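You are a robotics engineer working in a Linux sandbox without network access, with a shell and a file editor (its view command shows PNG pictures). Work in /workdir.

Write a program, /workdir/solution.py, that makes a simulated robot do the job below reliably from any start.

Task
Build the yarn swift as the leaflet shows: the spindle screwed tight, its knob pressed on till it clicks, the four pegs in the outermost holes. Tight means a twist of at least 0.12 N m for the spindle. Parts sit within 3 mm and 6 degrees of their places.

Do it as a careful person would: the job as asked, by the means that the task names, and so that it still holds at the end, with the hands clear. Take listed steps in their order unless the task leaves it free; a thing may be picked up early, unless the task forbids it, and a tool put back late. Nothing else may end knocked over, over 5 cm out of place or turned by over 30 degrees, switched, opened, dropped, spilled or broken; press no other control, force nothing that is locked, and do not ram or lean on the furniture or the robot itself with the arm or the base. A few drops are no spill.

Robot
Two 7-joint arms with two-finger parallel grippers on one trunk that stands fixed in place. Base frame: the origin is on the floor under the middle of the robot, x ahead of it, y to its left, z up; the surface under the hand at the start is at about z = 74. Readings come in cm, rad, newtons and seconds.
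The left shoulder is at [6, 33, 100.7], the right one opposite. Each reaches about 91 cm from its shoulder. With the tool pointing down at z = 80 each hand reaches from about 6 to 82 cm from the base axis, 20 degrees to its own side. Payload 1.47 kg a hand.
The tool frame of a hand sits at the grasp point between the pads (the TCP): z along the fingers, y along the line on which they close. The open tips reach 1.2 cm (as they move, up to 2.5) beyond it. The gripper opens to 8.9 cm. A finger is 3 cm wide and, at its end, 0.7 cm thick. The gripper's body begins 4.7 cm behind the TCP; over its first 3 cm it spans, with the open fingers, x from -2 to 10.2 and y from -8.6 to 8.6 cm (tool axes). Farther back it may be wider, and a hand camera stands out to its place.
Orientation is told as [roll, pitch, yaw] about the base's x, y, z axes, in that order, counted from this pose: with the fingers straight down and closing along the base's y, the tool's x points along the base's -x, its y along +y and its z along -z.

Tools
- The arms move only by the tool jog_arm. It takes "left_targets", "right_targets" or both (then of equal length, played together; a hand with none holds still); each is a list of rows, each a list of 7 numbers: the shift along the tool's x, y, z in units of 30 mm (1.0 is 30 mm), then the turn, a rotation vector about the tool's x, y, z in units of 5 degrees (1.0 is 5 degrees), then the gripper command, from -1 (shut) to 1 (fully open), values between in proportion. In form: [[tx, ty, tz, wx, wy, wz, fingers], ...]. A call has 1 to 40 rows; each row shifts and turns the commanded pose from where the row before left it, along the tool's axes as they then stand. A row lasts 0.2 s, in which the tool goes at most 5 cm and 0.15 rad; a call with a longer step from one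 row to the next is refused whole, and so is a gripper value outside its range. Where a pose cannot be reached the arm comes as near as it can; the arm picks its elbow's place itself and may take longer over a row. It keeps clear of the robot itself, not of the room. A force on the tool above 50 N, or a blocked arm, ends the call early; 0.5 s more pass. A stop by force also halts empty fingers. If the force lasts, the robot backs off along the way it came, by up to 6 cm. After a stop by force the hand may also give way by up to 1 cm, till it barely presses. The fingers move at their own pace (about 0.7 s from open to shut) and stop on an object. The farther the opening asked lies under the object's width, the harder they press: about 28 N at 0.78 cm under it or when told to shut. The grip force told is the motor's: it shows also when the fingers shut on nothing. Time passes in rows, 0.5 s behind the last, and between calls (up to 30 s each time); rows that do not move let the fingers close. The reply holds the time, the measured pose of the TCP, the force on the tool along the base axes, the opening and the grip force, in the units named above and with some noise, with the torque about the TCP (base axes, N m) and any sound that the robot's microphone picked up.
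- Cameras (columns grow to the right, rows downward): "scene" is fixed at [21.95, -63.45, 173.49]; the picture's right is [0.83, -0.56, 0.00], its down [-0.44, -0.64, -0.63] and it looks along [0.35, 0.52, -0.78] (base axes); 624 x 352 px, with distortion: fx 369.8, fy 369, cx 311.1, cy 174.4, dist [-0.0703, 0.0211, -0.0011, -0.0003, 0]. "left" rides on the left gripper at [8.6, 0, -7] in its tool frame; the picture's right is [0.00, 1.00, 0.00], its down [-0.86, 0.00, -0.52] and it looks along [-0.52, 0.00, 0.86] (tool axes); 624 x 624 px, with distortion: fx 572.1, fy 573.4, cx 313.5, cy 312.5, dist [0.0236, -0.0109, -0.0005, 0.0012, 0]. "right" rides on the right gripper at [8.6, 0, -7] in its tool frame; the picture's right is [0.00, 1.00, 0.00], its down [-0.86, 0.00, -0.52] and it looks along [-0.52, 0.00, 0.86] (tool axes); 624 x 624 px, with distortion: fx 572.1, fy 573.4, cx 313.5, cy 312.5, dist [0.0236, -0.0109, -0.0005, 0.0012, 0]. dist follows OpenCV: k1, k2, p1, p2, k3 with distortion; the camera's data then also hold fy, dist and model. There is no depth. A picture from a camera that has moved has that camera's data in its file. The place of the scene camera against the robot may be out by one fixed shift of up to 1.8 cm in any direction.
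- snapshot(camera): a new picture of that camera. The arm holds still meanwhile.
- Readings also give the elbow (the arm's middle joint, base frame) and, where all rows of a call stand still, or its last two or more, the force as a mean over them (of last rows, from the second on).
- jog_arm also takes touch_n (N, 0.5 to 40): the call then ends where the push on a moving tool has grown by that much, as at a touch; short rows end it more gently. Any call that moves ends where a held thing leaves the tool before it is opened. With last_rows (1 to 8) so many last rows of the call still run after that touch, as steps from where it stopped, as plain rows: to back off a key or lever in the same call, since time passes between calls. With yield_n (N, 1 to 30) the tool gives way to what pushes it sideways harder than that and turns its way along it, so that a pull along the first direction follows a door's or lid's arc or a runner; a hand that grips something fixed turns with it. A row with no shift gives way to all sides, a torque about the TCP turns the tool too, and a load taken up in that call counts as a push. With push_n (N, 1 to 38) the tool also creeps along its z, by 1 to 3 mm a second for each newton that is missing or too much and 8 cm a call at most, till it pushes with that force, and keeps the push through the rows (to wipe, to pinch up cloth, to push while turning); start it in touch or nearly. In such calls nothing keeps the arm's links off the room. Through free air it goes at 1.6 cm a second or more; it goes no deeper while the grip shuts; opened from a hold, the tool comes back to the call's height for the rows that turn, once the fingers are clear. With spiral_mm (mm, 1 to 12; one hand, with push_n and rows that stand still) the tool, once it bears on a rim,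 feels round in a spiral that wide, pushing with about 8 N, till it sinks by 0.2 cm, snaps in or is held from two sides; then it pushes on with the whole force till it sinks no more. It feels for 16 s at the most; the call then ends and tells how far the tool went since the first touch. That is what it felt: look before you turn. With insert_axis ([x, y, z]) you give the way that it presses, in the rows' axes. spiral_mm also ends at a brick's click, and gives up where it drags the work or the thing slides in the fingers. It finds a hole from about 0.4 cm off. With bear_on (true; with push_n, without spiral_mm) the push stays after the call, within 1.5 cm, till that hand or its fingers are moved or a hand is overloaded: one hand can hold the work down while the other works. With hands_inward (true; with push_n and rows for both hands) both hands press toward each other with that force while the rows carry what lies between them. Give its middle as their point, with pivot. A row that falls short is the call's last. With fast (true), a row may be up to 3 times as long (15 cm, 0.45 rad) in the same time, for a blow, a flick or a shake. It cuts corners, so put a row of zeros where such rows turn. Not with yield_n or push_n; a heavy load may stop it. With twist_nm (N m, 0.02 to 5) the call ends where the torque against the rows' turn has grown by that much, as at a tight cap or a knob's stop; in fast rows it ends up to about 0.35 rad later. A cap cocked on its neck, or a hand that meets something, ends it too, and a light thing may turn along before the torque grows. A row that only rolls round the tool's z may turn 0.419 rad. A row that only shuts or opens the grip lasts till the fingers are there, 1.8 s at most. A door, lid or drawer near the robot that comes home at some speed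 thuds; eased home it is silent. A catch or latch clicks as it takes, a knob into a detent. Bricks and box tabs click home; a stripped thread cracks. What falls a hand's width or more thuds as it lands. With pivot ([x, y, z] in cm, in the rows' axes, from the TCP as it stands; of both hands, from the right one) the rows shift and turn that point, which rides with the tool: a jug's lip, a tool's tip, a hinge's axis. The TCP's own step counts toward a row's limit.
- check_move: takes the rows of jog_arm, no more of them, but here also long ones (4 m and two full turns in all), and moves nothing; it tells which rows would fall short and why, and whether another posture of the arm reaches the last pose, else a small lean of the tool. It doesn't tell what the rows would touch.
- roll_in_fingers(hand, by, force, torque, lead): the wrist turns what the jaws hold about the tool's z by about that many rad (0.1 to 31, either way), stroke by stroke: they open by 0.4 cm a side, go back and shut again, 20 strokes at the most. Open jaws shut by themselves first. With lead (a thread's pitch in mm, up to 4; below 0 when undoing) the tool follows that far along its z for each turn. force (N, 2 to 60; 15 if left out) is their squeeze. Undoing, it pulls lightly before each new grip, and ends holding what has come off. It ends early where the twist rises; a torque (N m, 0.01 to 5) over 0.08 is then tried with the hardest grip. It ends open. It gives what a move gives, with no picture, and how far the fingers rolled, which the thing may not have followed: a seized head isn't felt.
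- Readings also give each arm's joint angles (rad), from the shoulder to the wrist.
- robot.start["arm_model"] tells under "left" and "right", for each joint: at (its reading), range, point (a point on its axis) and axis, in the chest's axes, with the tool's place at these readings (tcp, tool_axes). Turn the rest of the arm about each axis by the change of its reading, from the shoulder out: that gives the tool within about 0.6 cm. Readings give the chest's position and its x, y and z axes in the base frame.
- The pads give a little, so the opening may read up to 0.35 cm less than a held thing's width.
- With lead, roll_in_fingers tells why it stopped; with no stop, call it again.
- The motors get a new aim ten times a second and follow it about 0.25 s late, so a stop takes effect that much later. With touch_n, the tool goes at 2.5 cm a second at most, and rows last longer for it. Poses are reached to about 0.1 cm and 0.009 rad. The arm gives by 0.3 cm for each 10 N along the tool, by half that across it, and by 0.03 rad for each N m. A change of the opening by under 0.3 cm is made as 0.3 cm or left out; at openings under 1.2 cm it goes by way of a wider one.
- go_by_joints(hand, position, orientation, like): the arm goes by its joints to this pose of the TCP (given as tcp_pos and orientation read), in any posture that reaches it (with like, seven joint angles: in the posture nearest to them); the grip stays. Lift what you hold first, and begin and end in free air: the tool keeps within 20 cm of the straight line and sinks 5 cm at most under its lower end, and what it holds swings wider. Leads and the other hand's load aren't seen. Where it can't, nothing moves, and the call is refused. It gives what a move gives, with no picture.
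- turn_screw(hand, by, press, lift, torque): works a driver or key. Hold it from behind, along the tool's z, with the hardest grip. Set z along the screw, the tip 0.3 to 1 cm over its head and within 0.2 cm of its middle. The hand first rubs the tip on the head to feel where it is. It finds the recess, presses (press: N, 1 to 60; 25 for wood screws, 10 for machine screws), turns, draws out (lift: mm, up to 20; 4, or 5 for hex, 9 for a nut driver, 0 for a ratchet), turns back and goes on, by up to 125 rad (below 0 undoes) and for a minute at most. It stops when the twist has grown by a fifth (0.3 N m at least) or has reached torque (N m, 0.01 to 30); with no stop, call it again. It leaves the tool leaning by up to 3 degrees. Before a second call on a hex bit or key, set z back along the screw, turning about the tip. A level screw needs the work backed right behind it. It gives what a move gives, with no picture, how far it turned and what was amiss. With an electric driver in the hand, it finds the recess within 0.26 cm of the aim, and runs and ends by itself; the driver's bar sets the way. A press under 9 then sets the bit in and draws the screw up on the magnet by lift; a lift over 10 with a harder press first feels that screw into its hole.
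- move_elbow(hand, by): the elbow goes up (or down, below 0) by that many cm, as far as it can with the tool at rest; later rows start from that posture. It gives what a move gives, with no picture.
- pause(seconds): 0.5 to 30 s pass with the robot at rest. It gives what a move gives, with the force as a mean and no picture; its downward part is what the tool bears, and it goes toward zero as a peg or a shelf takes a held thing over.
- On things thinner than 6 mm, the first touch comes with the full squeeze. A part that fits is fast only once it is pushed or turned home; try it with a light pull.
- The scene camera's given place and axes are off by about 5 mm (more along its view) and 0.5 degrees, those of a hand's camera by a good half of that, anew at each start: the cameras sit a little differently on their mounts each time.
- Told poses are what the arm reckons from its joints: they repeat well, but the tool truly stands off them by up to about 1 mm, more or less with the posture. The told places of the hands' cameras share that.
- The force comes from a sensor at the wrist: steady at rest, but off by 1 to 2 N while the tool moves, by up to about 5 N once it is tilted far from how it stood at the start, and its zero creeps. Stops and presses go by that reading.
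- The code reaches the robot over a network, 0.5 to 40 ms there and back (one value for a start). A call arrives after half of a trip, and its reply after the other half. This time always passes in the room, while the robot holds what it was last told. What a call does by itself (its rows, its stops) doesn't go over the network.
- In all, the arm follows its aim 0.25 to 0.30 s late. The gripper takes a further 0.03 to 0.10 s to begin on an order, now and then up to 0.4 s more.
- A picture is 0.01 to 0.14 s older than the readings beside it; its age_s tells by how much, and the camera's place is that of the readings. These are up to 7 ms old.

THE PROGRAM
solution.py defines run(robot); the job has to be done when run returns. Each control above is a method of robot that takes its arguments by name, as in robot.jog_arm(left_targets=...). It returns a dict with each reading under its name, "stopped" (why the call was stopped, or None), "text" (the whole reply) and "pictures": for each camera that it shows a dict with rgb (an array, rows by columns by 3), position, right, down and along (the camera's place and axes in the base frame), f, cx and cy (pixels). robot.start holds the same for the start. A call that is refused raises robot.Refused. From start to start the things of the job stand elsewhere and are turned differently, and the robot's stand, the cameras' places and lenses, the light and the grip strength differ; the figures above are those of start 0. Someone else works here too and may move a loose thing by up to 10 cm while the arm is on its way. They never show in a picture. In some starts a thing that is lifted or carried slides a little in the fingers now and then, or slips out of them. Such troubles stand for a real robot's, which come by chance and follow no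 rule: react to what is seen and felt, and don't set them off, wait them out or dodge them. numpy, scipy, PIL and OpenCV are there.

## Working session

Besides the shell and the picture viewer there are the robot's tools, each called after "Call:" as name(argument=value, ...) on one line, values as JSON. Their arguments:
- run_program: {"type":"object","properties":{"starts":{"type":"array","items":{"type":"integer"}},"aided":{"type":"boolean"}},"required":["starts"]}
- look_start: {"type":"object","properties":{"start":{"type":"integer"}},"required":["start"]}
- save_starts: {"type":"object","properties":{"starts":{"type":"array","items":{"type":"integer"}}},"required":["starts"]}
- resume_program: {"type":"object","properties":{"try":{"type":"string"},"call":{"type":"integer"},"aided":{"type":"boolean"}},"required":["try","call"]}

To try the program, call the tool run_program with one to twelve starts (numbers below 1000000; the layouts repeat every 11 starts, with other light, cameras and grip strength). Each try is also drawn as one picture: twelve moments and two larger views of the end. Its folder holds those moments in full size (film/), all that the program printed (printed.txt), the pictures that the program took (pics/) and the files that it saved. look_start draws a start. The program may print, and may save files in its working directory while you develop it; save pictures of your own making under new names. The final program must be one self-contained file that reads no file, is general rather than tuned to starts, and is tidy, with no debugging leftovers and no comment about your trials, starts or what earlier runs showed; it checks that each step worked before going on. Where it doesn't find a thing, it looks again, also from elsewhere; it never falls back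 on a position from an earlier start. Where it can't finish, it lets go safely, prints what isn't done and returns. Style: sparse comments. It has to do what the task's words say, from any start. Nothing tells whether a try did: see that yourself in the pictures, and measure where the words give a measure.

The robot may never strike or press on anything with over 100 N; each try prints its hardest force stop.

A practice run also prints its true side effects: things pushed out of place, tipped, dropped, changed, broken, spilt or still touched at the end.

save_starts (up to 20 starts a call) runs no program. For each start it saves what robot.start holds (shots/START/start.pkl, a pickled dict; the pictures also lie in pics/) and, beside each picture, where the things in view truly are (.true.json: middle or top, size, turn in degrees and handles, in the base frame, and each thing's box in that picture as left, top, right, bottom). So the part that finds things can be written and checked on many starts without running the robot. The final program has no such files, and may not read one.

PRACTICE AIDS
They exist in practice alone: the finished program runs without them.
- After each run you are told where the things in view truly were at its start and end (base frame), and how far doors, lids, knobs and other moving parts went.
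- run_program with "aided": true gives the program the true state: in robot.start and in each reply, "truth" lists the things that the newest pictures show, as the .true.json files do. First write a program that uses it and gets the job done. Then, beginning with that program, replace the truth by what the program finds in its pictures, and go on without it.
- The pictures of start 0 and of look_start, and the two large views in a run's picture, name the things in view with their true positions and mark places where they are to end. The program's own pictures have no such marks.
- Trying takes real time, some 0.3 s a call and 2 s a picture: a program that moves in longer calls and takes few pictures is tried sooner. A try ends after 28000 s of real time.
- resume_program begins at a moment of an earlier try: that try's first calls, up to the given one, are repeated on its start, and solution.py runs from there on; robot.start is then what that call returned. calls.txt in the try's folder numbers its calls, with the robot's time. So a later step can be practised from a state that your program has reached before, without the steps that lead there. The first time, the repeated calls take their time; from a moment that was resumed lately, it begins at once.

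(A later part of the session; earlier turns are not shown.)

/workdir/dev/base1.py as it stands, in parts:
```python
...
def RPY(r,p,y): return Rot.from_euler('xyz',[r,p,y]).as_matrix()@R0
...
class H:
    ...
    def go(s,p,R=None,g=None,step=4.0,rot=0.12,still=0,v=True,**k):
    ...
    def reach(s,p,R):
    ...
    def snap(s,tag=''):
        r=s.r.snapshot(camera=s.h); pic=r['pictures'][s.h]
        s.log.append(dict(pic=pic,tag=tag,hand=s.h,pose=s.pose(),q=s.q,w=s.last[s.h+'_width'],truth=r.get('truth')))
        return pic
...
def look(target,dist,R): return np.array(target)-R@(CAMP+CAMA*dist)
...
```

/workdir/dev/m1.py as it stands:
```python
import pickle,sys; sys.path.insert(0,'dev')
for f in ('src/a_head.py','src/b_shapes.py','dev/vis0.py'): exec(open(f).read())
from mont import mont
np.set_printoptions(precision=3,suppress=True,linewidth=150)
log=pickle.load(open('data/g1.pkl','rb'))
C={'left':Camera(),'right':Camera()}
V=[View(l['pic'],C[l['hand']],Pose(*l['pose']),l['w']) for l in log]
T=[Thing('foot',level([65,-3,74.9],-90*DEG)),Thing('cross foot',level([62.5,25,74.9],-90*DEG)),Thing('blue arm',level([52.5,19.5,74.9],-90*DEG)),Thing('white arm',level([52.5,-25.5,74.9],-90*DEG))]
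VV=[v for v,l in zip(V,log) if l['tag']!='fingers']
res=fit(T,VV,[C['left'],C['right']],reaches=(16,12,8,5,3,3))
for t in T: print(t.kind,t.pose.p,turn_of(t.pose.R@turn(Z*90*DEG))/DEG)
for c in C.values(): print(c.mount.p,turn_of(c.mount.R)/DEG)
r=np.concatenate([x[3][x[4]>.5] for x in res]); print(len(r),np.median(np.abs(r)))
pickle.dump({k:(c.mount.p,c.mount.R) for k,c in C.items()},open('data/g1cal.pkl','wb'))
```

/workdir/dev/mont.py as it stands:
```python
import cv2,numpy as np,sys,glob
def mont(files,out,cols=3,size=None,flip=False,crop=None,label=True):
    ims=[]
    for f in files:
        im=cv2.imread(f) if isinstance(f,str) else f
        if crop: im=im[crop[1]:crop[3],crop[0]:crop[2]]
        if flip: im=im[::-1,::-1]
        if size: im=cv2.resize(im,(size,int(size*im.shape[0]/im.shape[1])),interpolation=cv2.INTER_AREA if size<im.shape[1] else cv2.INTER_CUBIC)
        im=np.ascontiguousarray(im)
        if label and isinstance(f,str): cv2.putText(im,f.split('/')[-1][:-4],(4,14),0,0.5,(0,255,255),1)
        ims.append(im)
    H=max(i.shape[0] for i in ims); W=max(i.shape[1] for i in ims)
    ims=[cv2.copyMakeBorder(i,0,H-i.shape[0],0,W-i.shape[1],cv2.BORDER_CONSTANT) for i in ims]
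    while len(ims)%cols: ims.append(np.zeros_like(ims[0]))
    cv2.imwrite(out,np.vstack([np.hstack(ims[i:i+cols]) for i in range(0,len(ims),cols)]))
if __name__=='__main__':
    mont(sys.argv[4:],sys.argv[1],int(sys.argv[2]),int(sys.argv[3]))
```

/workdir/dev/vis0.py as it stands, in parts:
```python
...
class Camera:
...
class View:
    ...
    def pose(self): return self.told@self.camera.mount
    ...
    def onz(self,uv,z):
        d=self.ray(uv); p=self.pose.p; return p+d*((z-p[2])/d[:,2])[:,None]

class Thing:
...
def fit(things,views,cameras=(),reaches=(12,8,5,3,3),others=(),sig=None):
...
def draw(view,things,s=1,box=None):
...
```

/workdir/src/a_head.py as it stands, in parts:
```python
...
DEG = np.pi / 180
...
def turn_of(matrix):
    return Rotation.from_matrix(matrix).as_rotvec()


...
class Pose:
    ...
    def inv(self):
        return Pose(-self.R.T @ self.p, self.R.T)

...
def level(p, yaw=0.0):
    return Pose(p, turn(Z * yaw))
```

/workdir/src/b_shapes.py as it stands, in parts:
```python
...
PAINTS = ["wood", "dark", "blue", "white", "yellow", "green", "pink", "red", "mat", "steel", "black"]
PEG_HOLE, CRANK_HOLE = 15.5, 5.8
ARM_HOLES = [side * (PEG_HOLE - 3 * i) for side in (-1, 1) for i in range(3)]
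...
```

```bash
cd /workdir; cat >> dev/m1.py <<'E'
for t,v,i,r,w,z in res:
    if (w>.5).sum()>30: print(V.index(v),t.kind,(w>.5).sum(),'med',round(float(np.median(r[w>.5])),2),'mad',round(float(np.median(np.abs(r[w>.5]))),2),end=' | ')
mont([draw(V[i],T,1.5) for i in (32,34,36,7)],'v/a.png',2)
E
python3 dev/m1.py
```

```text
foot [65.019 -3.049 74.894] [-0.032 -0.251 -0.089]
cross foot [62.512 24.954 74.901] [ 0.    -0.125  0.015]
blue arm [52.506 19.464 74.875] [-0.045 -0.127  0.049]
white arm [ 52.402 -25.599  74.938] [-0.699 -1.228 -0.172]
[-0.115 -0.291 -0.01 ] [-0.11   0.172  0.105]
[-0.099 -0.165 -0.919] [-0.731  0.28  -0.329]
8627 0.4220748656210449
10 foot 31 med -0.08 mad 0.12 | 11 foot 72 med -0.34 mad 0.35 | 20 foot 98 med -0.06 mad 0.27 | 22 foot 56 med -0.58 mad 0.58 | 23 foot 106 med -0.91 mad 0.91 | 24 foot 143 med -0.14 mad 0.44 | 25 foot 137 med -0.63 mad 0.64 | 26 foot 200 med -0.68 mad 0.72 | 37 foot 40 med 0.86 mad 0.88 | 38 foot 88 med -0.36 mad 0.78 | 42 foot 35 med -0.09 mad 1.17 | 5 cross foot 144 med -0.66 mad 0.73 | 6 cross foot 65 med -1.58 mad 2.64 | 7 cross foot 128 med -0.13 mad 0.22 | 8 cross foot 160 med 0.16 mad 0.24 | 9 cross foot 102 med 0.73 mad 0.86 | 10 cross foot 114 med -0.45 mad 0.5 | 11 cross foot 221 med -0.02 mad 0.13 | 12 cross foot 80 med -2.42 mad 2.42 | 13 cross foot 172 med -0.26 mad 0.48 | 14 cross foot 216 med -0.1 mad 0.21 | 15 cross foot 200 med -0.01 mad 0.17 | 16 cross foot 212 med -1.25 mad 1.25 | 17 cross foot 124 med -0.42 mad 0.64 | 18 cross foot 154 med -0.23 mad 0.43 | 19 cross foot 151 med -0.24 mad 0.25 | 20 cross foot 210 med 0.03 mad 0.14 | 22 cross foot 47 med -0.53 mad 0.53 | 5 blue arm 253 med -0.64 mad 0.64 | 6 blue arm 225 med -0.32 mad 1.78 | 7 blue arm 297 med -0.24 mad 0.33 | 8 blue arm 253 med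 -0.15 mad 0.33 | 9 blue arm 167 med 0.05 mad 0.34 | 10 blue arm 299 med 0.01 mad 0.12 | 11 blue arm 348 med -0.25 mad 0.31 | 12 blue arm 173 med 0.37 mad 1.71 | 13 blue arm 111 med -0.3 mad 0.37 | 14 blue arm 154 med -0.12 mad 0.21 | 15 blue arm 145 med -0.71 mad 0.71 | 16 blue arm 177 med -0.99 mad 0.99 | 18 blue arm 127 med 0.17 mad 0.24 | 25 blue arm 53 med -0.53 mad 0.53 | 32 white arm 272 med 0.14 mad 0.28 | 33 white arm 235 med -0.1 mad 0.19 | 34 white arm 293 med 0.14 mad 0.19 | 35 white arm 169 med -0.06 mad 2.75 | 36 white arm 165 med 0.1 mad 0.82 | 37 white arm 281 med -0.18 mad 0.58 | 38 white arm 360 med -0.05 mad 0.76 | 42 white arm 190 med 0.06 mad 0.23 | 43 white arm 199 med 0.5 mad 0.96 | 
```

View /workdir/v/a.png

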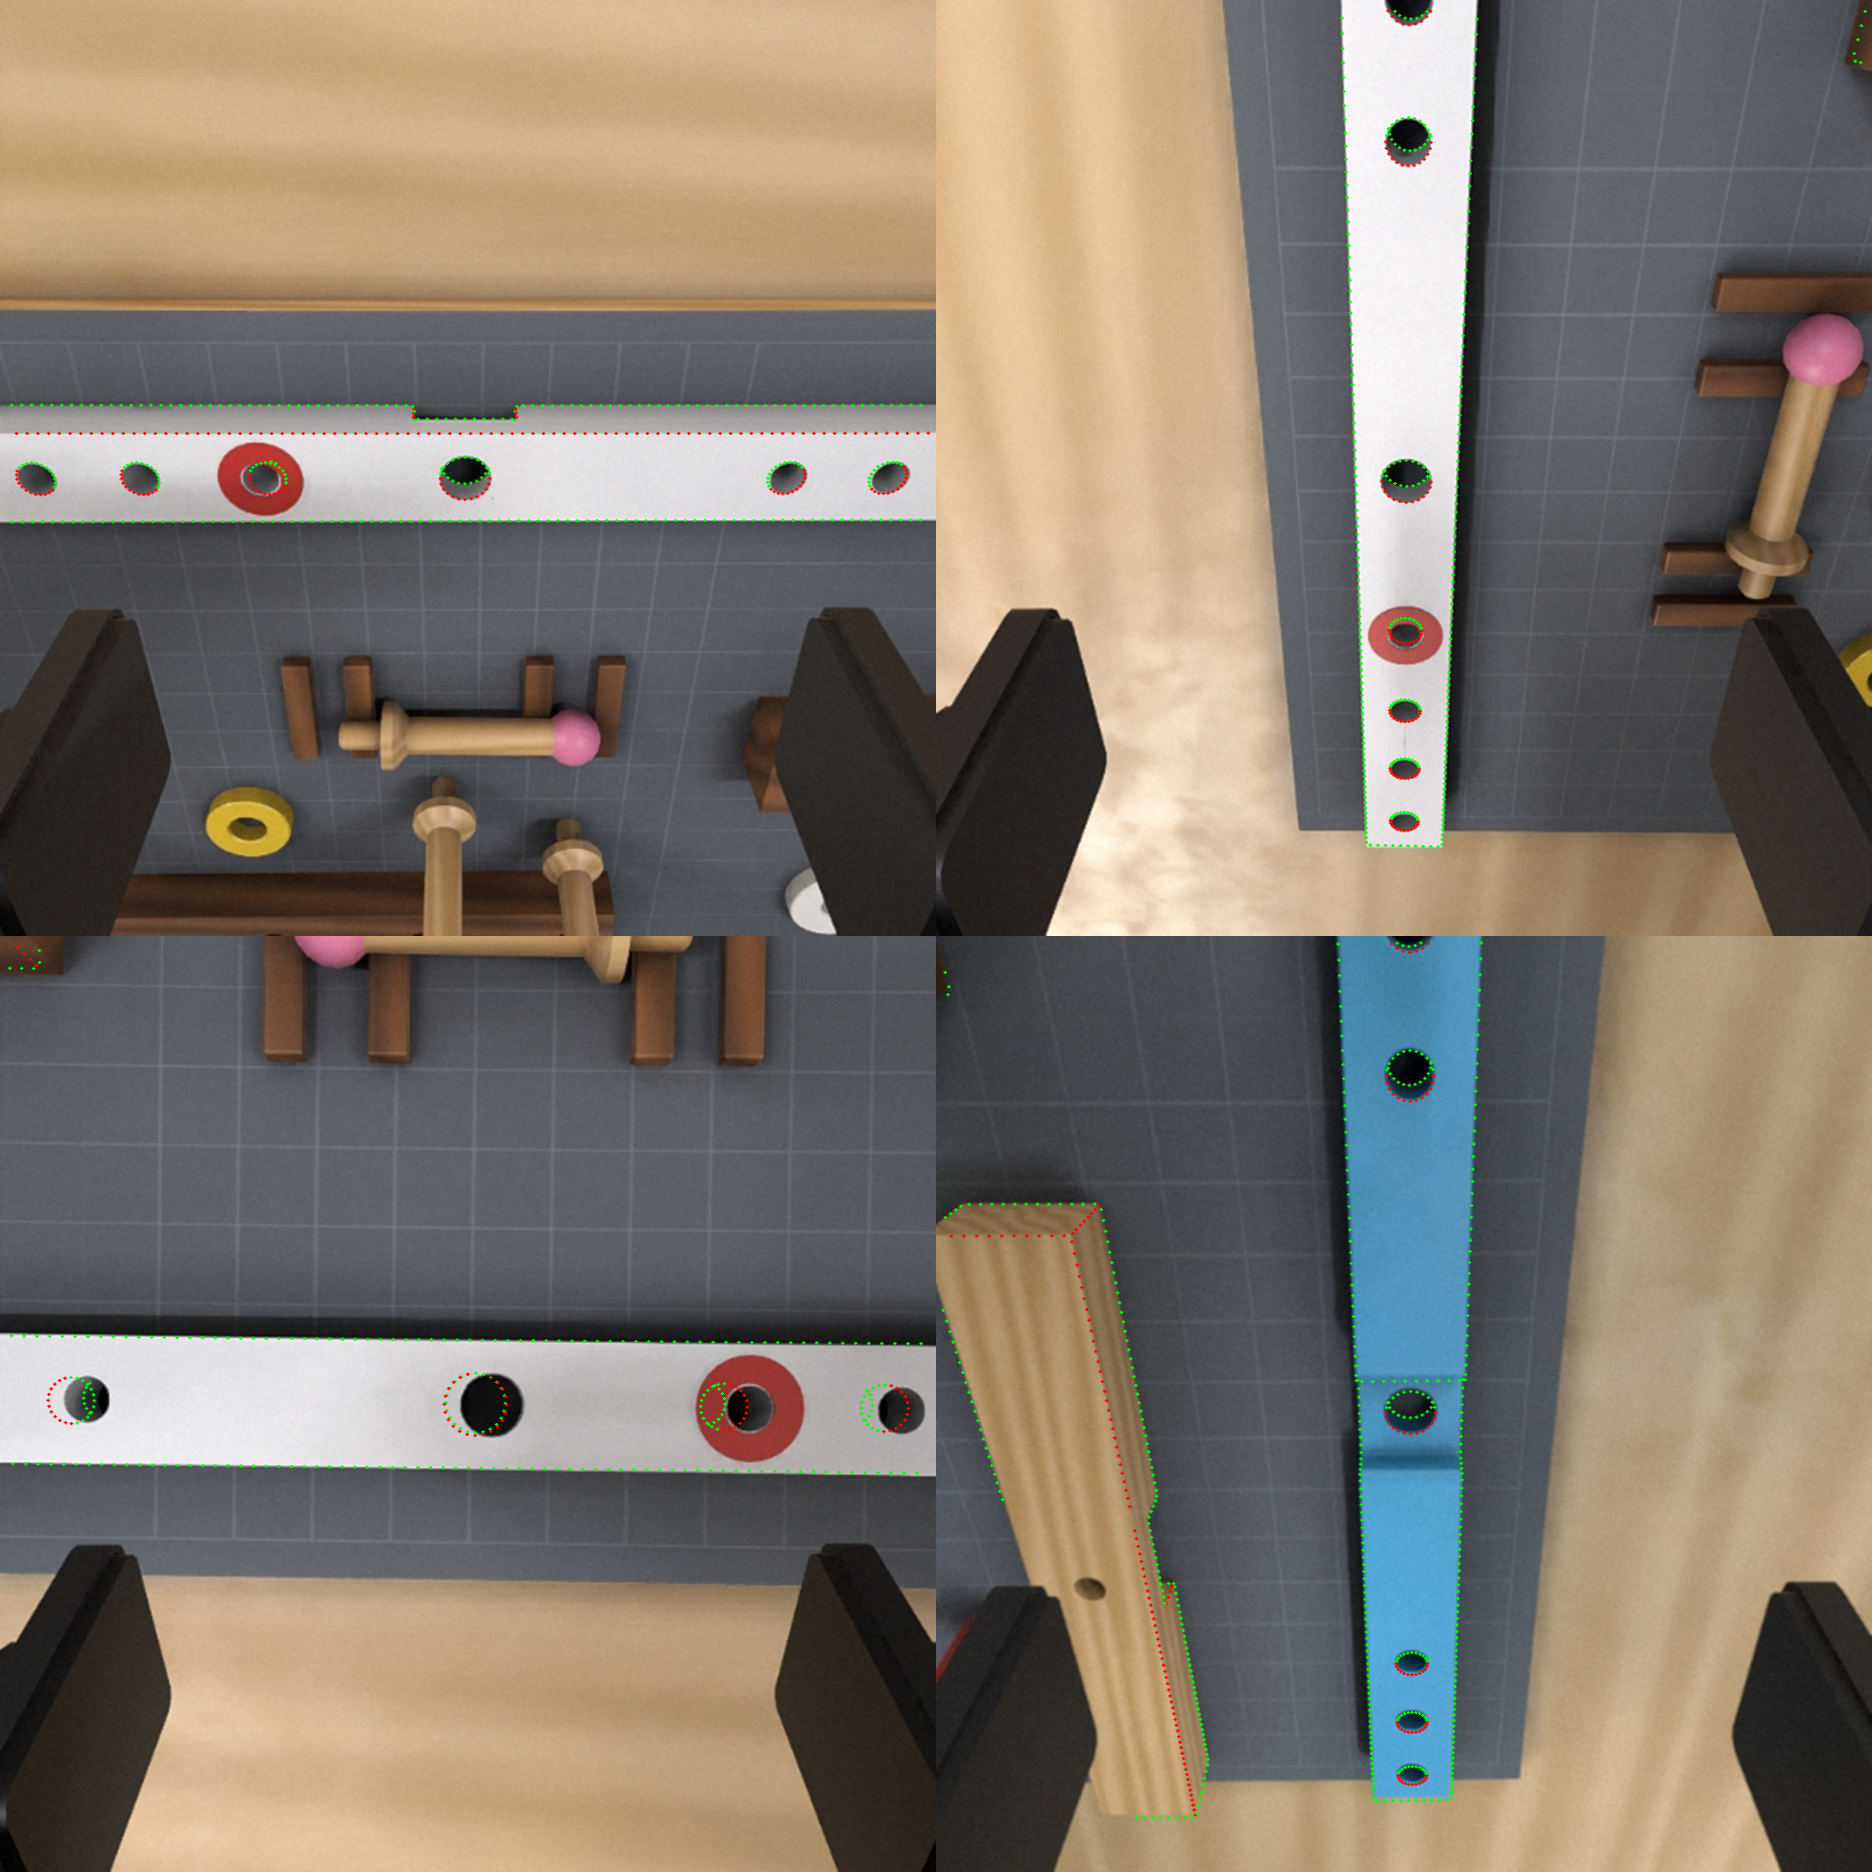

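```bash
cd /workdir; sed -i 's/PEG_HOLE, CRANK_HOLE = 15.5, 5.8/PEG_HOLE, CRANK_HOLE = 15.5, 6.0/' src/b_shapes.py; cat > dev/m2.py <<'E'
import pickle,sys; sys.path.insert(0,'dev')
for f in ('src/a_head.py','src/b_shapes.py','dev/vis0.py'): exec(open(f).read())
from mont import mont
np.set_printoptions(precision=3,suppress=True,linewidth=150)
log=pickle.load(open('data/g1.pkl','rb'))
C={'left':Camera(),'right':Camera()}
V=[View(l['pic'],C[l['hand']],Pose(*l['pose']),l['w']) for l in log]
T=[Thing('foot',level([65,-3,74.9],-90*DEG)),Thing('cross foot',level([62.5,25,74.9],-90*DEG)),Thing('blue arm',level([52.5,19.5,74.9],-90*DEG)),Thing('white arm',level([52.5,-25.5,74.9],-90*DEG))]
VV=[v for v,l in zip(V,log) if l['tag']!='fingers']
for i in (0,27,36,10):
    m=V[i].tool.inv()@V[i].told; print('told mount',m.p,m.R.T.ravel())
sig=np.tile([1e-4]*6,4)
C['right'].mount=Pose([-.3,0,-.3])
res=fit(T,VV,[C['left'],C['right']],reaches=(24,20,16,12,12,8,5,3,3),sig=sig)
for c in C.values(): print(c.mount.p,turn_of(c.mount.R)/DEG)
pickle.dump({k:(c.mount.p,c.mount.R) for k,c in C.items()},open('data/g1cal.pkl','wb'))
r=np.concatenate([x[3][x[4]>.5] for x in res]); print(len(r),np.median(np.abs(r)))
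for i,v in enumerate(V):
    if log[i]['tag'] in ('blue','cross','foot','white','blue end'):
        c0=v.camera; c=Camera(); c.mount=c0.mount; p0=v.pose; v.camera=c
        res=fit(T,[v],[c],reaches=(8,5,3,3),sig=sig)
        r=np.concatenate([x[3][x[4]>.5] for x in res])
        pt=v.onz([312,312],76.5)[0]
        print(i,log[i]['tag'],'scene shift',(p0@v.pose.inv())(pt)-pt,'rot',turn_of(v.pose.R@p0.R.T)/DEG,'mad',np.median(np.abs(r)).round(2),'q',log[i]['q'].round(1),log[i]['pic']['age_s'])
        v.camera=c0
E
python3 dev/m2.py
```

```text
told mount [ 8.58 -0.01 -7.01] [-0.     1.    -0.    -0.856 -0.    -0.517 -0.517  0.     0.856]
told mount [ 8.651  0.062 -6.981] [-0.     1.    -0.    -0.856 -0.    -0.517 -0.517 -0.     0.856]
told mount [ 8.618 -0.083 -7.025] [-0.001  1.    -0.001 -0.855 -0.001 -0.519 -0.519  0.     0.855]
told mount [ 8.63   0.033 -7.   ] [-0.     1.     0.001 -0.856  0.    -0.517 -0.517 -0.001  0.856]
[-0.092 -0.298 -0.03 ] [-0.138  0.118  0.13 ]
[ 0.154  0.106 -0.866] [-0.253 -0.017 -0.528]
8281 0.5208435618678422
5 blue scene shift [-0.006 -0.045 -0.042] rot [ 0.045 -0.06  -0.031] mad 0.33 q [ 0.6 -0.  -0.3  2.2 -0.   0.9 -2.8] 0.048
6 blue scene shift [ 0.07  -0.051  0.165] rot [ 0.028  0.16  -0.012] mad 0.1 q [ 0.4  0.7 -0.3  1.3  0.3  1.7 -3.1] 0.049
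7 blue scene shift [ 0.016 -0.067 -0.039] rot [0.096 0.175 0.03 ] mad 0.12 q [ 0.8  0.2 -0.5  2.   0.1  1.  -1.3] 0.046
8 blue scene shift [ 0.023 -0.063  0.035] rot [ 0.034  0.115 -0.   ] mad 0.27 q [ 0.9  0.3 -0.7  1.9  0.2  1.   0.1] 0.037
9 blue scene shift [-0.015 -0.068 -0.03 ] rot [0.059 0.051 0.01 ] mad 0.22 q [ 0.9 -0.1 -0.6  2.6 -0.6  0.3  0.8] 0.054
10 blue scene shift [ 0.005 -0.011  0.011] rot [-0.047  0.105  0.009] mad 0.14 q [ 0.8  0.1 -0.6  2.1  0.1  0.9  1.7] 0.028
11 blue scene shift [ 0.008 -0.017 -0.003] rot [-0.012  0.018 -0.003] mad 0.23 q [ 0.4  0.7 -0.4  0.8  0.3  1.7  0.1] 0.047
12 blue end scene shift [ 0.051 -0.035  0.068] rot [ 0.043  0.179 -0.013] mad 0.19 q [-0.  -0.  -0.2  2.7 -1.2 -0.1  1.1] 0.031
13 cross scene shift [ 0.025 -0.046  0.067] rot [ 0.061 -0.017 -0.025] mad 0.13 q [ 0.5  0.1 -0.4  2.4 -0.3  0.1  0.5] 0.051
14 cross scene shift [-0.012 -0.054 -0.005] rot [-0.042  0.082  0.058] mad 0.16 q [ 0.4  0.6 -0.3  1.5  0.2  1.1  0. ] 0.026
15 cross scene shift [ 0.008 -0.051  0.036] rot [ 0.115 -0.184  0.018] mad 0.14 q [ 0.3  0.4 -0.1  1.7  0.   1.  -1.4] 0.022
16 cross scene shift [ 0.027 -0.017 -0.088] rot [0.113 0.104 0.098] mad 0.34 q [ 0.2 -0.  -0.1  2.5 -0.2  0.4 -2.8] 0.036
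24 foot scene shift [-0.009  0.013  0.001] rot [0.024 0.008 0.018] mad 0.25 q [ 0.5  0.5  0.1  2.  -0.2  0.1  0.2] 0.041
25 foot scene shift [ 0.018 -0.044 -0.029] rot [-0.102 -0.197  0.067] mad 0.31 q [ 0.5  0.8  0.1  1.3 -0.1  1.   0.1] 0.023
26 foot scene shift [ 0.057 -0.007 -0.023] rot [-0.002 -0.102 -0.045] mad 0.5 q [ 0.3  0.5  0.5  1.8 -0.7  0.7 -2. ] 0.035
32 white scene shift [-0.084  0.022  0.09 ] rot [ 0.338  0.044 -0.321] mad 0.14 q [-1.2 -0.3  1.3  2.3  0.3  0.9  3.1] 0.048
33 white scene shift [-0.053 -0.004 -0.169] rot [ 0.048 -0.014 -0.005] mad 0.16 q [-2.4 -0.9  2.2  1.3  0.6  1.8  2.9] 0.039
34 white scene shift [-0.013 -0.165  0.056] rot [ 0.248 -0.011  0.14 ] mad 0.11 q [-1.6 -0.6  1.6  2.1  0.7  1.2 -1.8] 0.031
35 white scene shift [-0.09  -0.32  -0.109] rot [ 0.074 -0.091  0.114] mad 0.12 q [-1.8 -1.   1.6  1.9  1.   1.4 -0.5] 0.028
36 white scene shift [-0.246  0.108  0.079] rot [-0.005 -0.075  0.226] mad 0.07 q [-1.2 -1.1  1.5  2.6  1.7  0.8 -0.9] 0.053
37 white scene shift [-0.254 -0.083 -0.061] rot [ 0.151 -0.152  0.33 ] mad 0.12 q [-1.8 -1.1  1.4  2.1  1.1  1.5  0.9] 0.051
38 white scene shift [-0.009 -0.005 -0.022] rot [-0.118 -0.12   0.123] mad 0.2 q [-2.5 -0.9  1.8  0.9  0.9  1.8 -0.2] 0.047
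```

```bash
cd /workdir; sed -i "s/print(i,log\[i\]\['tag'\],'scene shift'.*/print(i,log[i]['tag'],'mount',c.mount.p,turn_of(c.mount.R)\/DEG,'at target',c.mount(c.mount.local(v.told.local(pt)))-c.mount.local(v.told.local(pt)),np.median(np.abs(r)).round(2))/" dev/m2.py; python3 dev/m2.py | tail -22
```

```text
5 blue mount [-0.056 -0.296 -0.063] [-0.197  0.141  0.181] at target [ 0.004 -0.213 -0.063] 0.33
6 blue mount [-0.052 -0.308  0.135] [0.023 0.146 0.142] at target [ 0.003 -0.317  0.135] 0.1
7 blue mount [-0.145 -0.26  -0.028] [-0.232  0.284  0.195] at target [-0.025 -0.162 -0.028] 0.12
8 blue mount [-0.142 -0.345  0.012] [-0.253  0.09   0.113] at target [-0.104 -0.238  0.012] 0.27
9 blue mount [-0.138 -0.329 -0.061] [-0.189  0.061  0.114] at target [-0.115 -0.258 -0.061] 0.22
10 blue mount [-0.061 -0.333 -0.026] [-0.184  0.032  0.068] at target [-0.047 -0.255 -0.026] 0.14
11 blue mount [-0.115 -0.304 -0.028] [-0.155  0.127  0.139] at target [-0.017 -0.184 -0.028] 0.23
12 blue end mount [-0.113 -0.305  0.039] [-0.317  0.075  0.143] at target [-0.089 -0.203  0.038] 0.19
13 cross mount [-0.115 -0.267  0.037] [-0.121  0.057  0.155] at target [-0.093 -0.222  0.037] 0.13
14 cross mount [-0.173 -0.341 -0.04 ] [-0.219  0.184  0.102] at target [-0.095 -0.248 -0.04 ] 0.16
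15 cross mount [-0.021 -0.322  0.028] [-0.253 -0.031  0.02 ] at target [-0.034 -0.215  0.028] 0.14
16 cross mount [-0.136 -0.203 -0.106] [-0.033  0.265  0.158] at target [-0.025 -0.189 -0.106] 0.34
24 foot mount [-0.08  -0.318 -0.028] [-0.157  0.102  0.112] at target [-0.049 -0.27  -0.028] 0.25
25 foot mount [-0.126 -0.17  -0.043] [0.084 0.133 0.065] at target [-0.077 -0.201 -0.043] 0.31
26 foot mount [-0.07  -0.356 -0.088] [-0.239  0.082  0.157] at target [-0.038 -0.261 -0.088] 0.5
32 white mount [ 0.078  0.151 -0.745] [-0.209  0.106 -0.079] at target [ 0.125  0.243 -0.745] 0.14
33 white mount [ 0.138  0.154 -1.034] [-0.267  0.031 -0.523] at target [ 0.15   0.259 -1.035] 0.16
34 white mount [ 0.13   0.045 -0.903] [-0.005  0.065 -0.644] at target [ 0.159  0.048 -0.903] 0.11
35 white mount [-0.164  0.126 -1.007] [-0.161 -0.021 -0.664] at target [-0.173  0.198 -1.007] 0.12
36 white mount [ 0.26  -0.115 -0.788] [-0.178 -0.011 -0.754] at target [ 0.256 -0.051 -0.788] 0.07
37 white mount [-0.119  0.142 -0.875] [-0.404  0.023 -0.889] at target [-0.107  0.322 -0.875] 0.12
38 white mount [ 0.018  0.204 -0.889] [-0.133  0.147 -0.572] at target [ 0.135  0.31  -0.889] 0.2
```

```bash
cd /workdir; cat >> dev/m2.py <<'E'
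mont([draw(V[i],T,1) for i in (32,33,34,35,36,37)],'v/a.png',3)
E
python3 dev/m2.py >/dev/null
```

```text
(no output)
```

View /workdir/v/a.png

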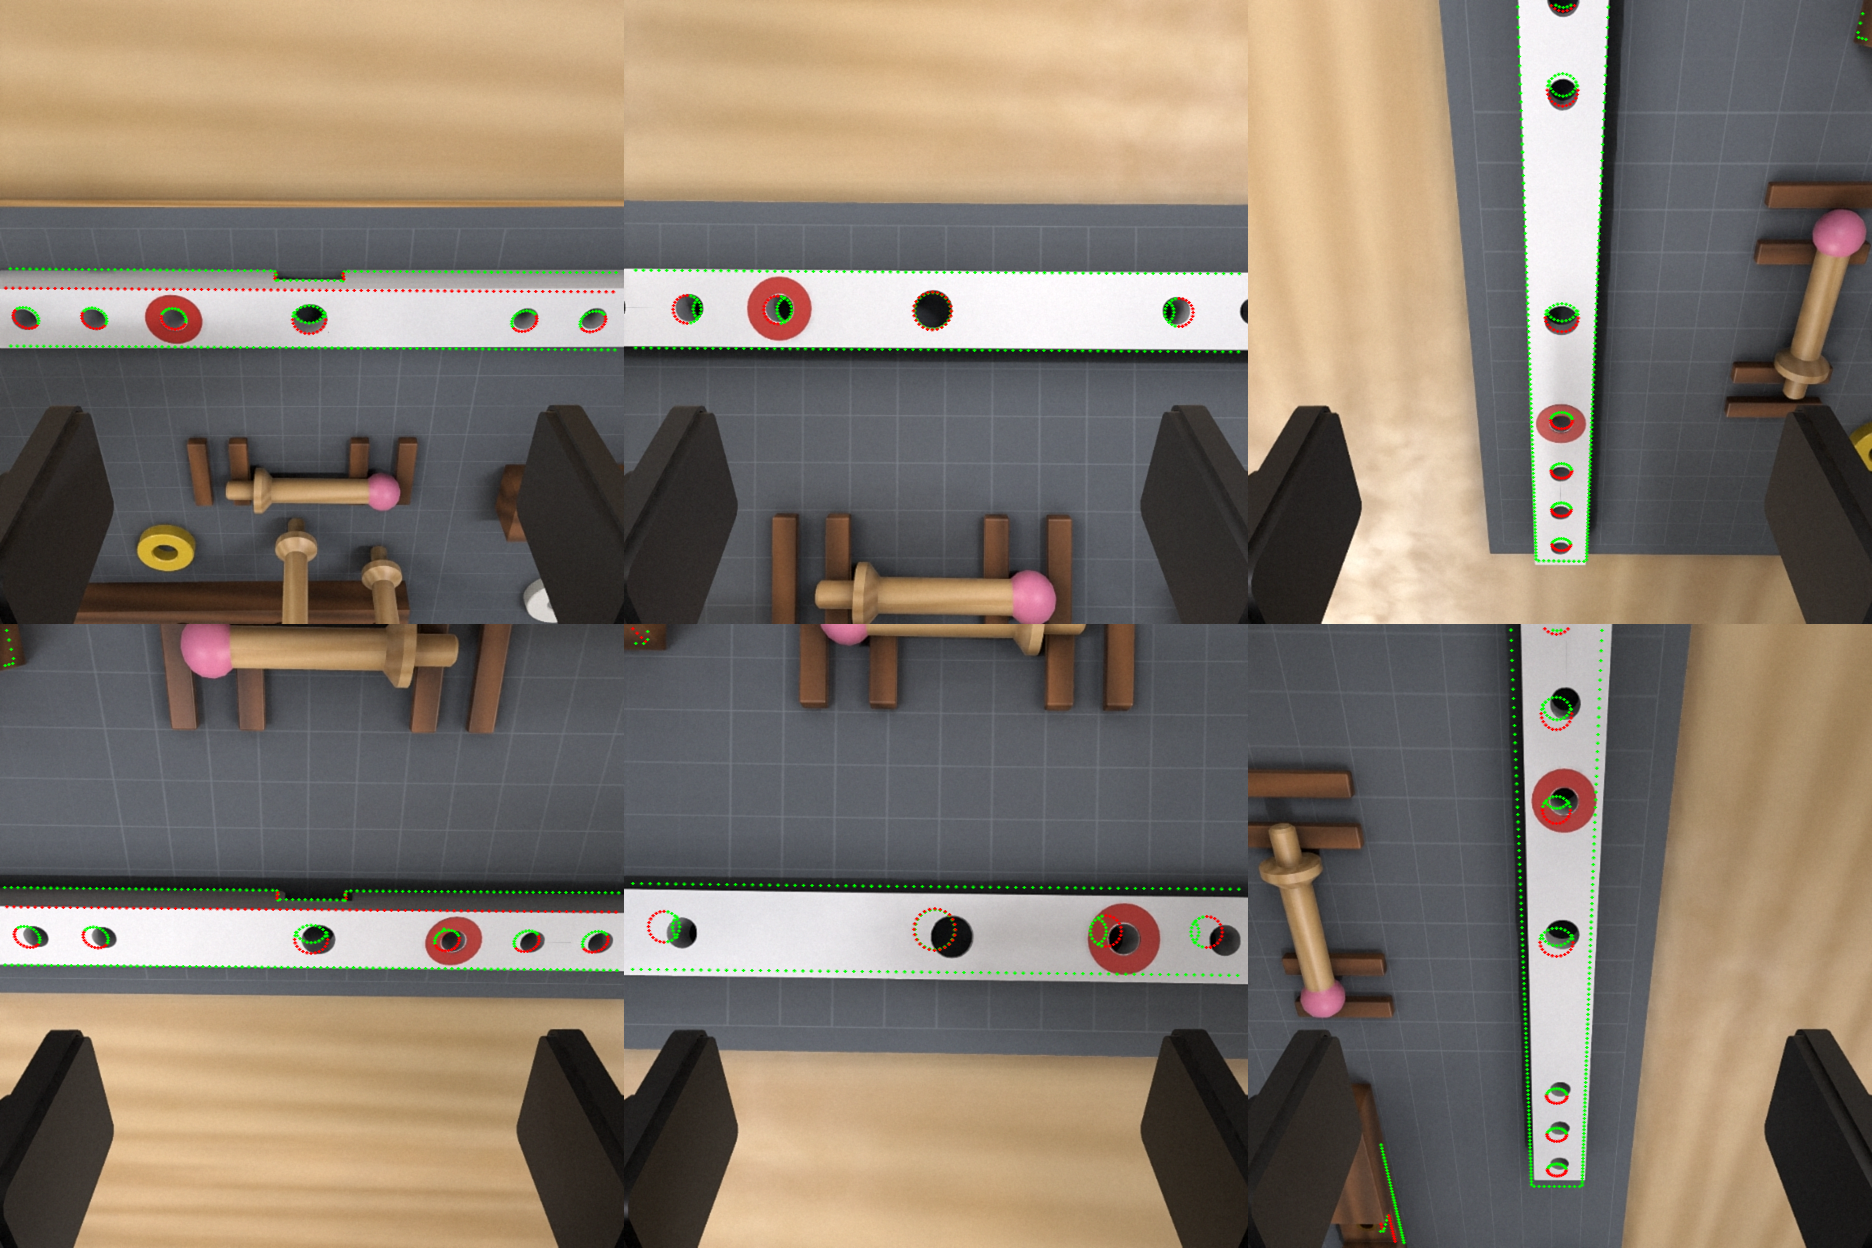

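```bash
cd /workdir; cat dev/base1.py > solution.py; cat >> solution.py <<'E'
def run(robot):
    L,Rr=H(robot,'left'),H(robot,'right')
    def views(h,name,c,specs):
        for yaw,pitch,dist in specs:
            R=RPY(0,pitch*D,yaw*D); p=look(c,dist,R)
            if h.reach(p,R):
                h.snap(name+' a'); h.last=robot.pause(seconds=1.5); h.snap(name+' b')
    for h,s,c,name in ((Rr,-1,[52.5,-25.5,76],'white'),(L,1,[52.5,19.5,76],'blue')):
        h.reach([45,s*35,100],RPY(0,0,s*30*D))
        views(h,name,c,[(s*a,p,d) for a,p,d in [(30,0,28),(30,20,24),(90,0,28),(90,25,24),(135,10,28),(180,0,28),(180,20,24),(180,31,22),(225,10,28),(270,0,28),(270,20,40),(180,10,45),(90,0,45)]])
        h.reach([40,s*35,105],RPY(0,0,s*90*D))
        for g in (1,0.5,0,-0.5,-0.75,-1,1):
            h.go(h.p,g=g,still=6); h.snap('fingers')
    pickle.dump(L.log+Rr.log,open('log.pkl','wb'))
E
```

```text
(no output)
```

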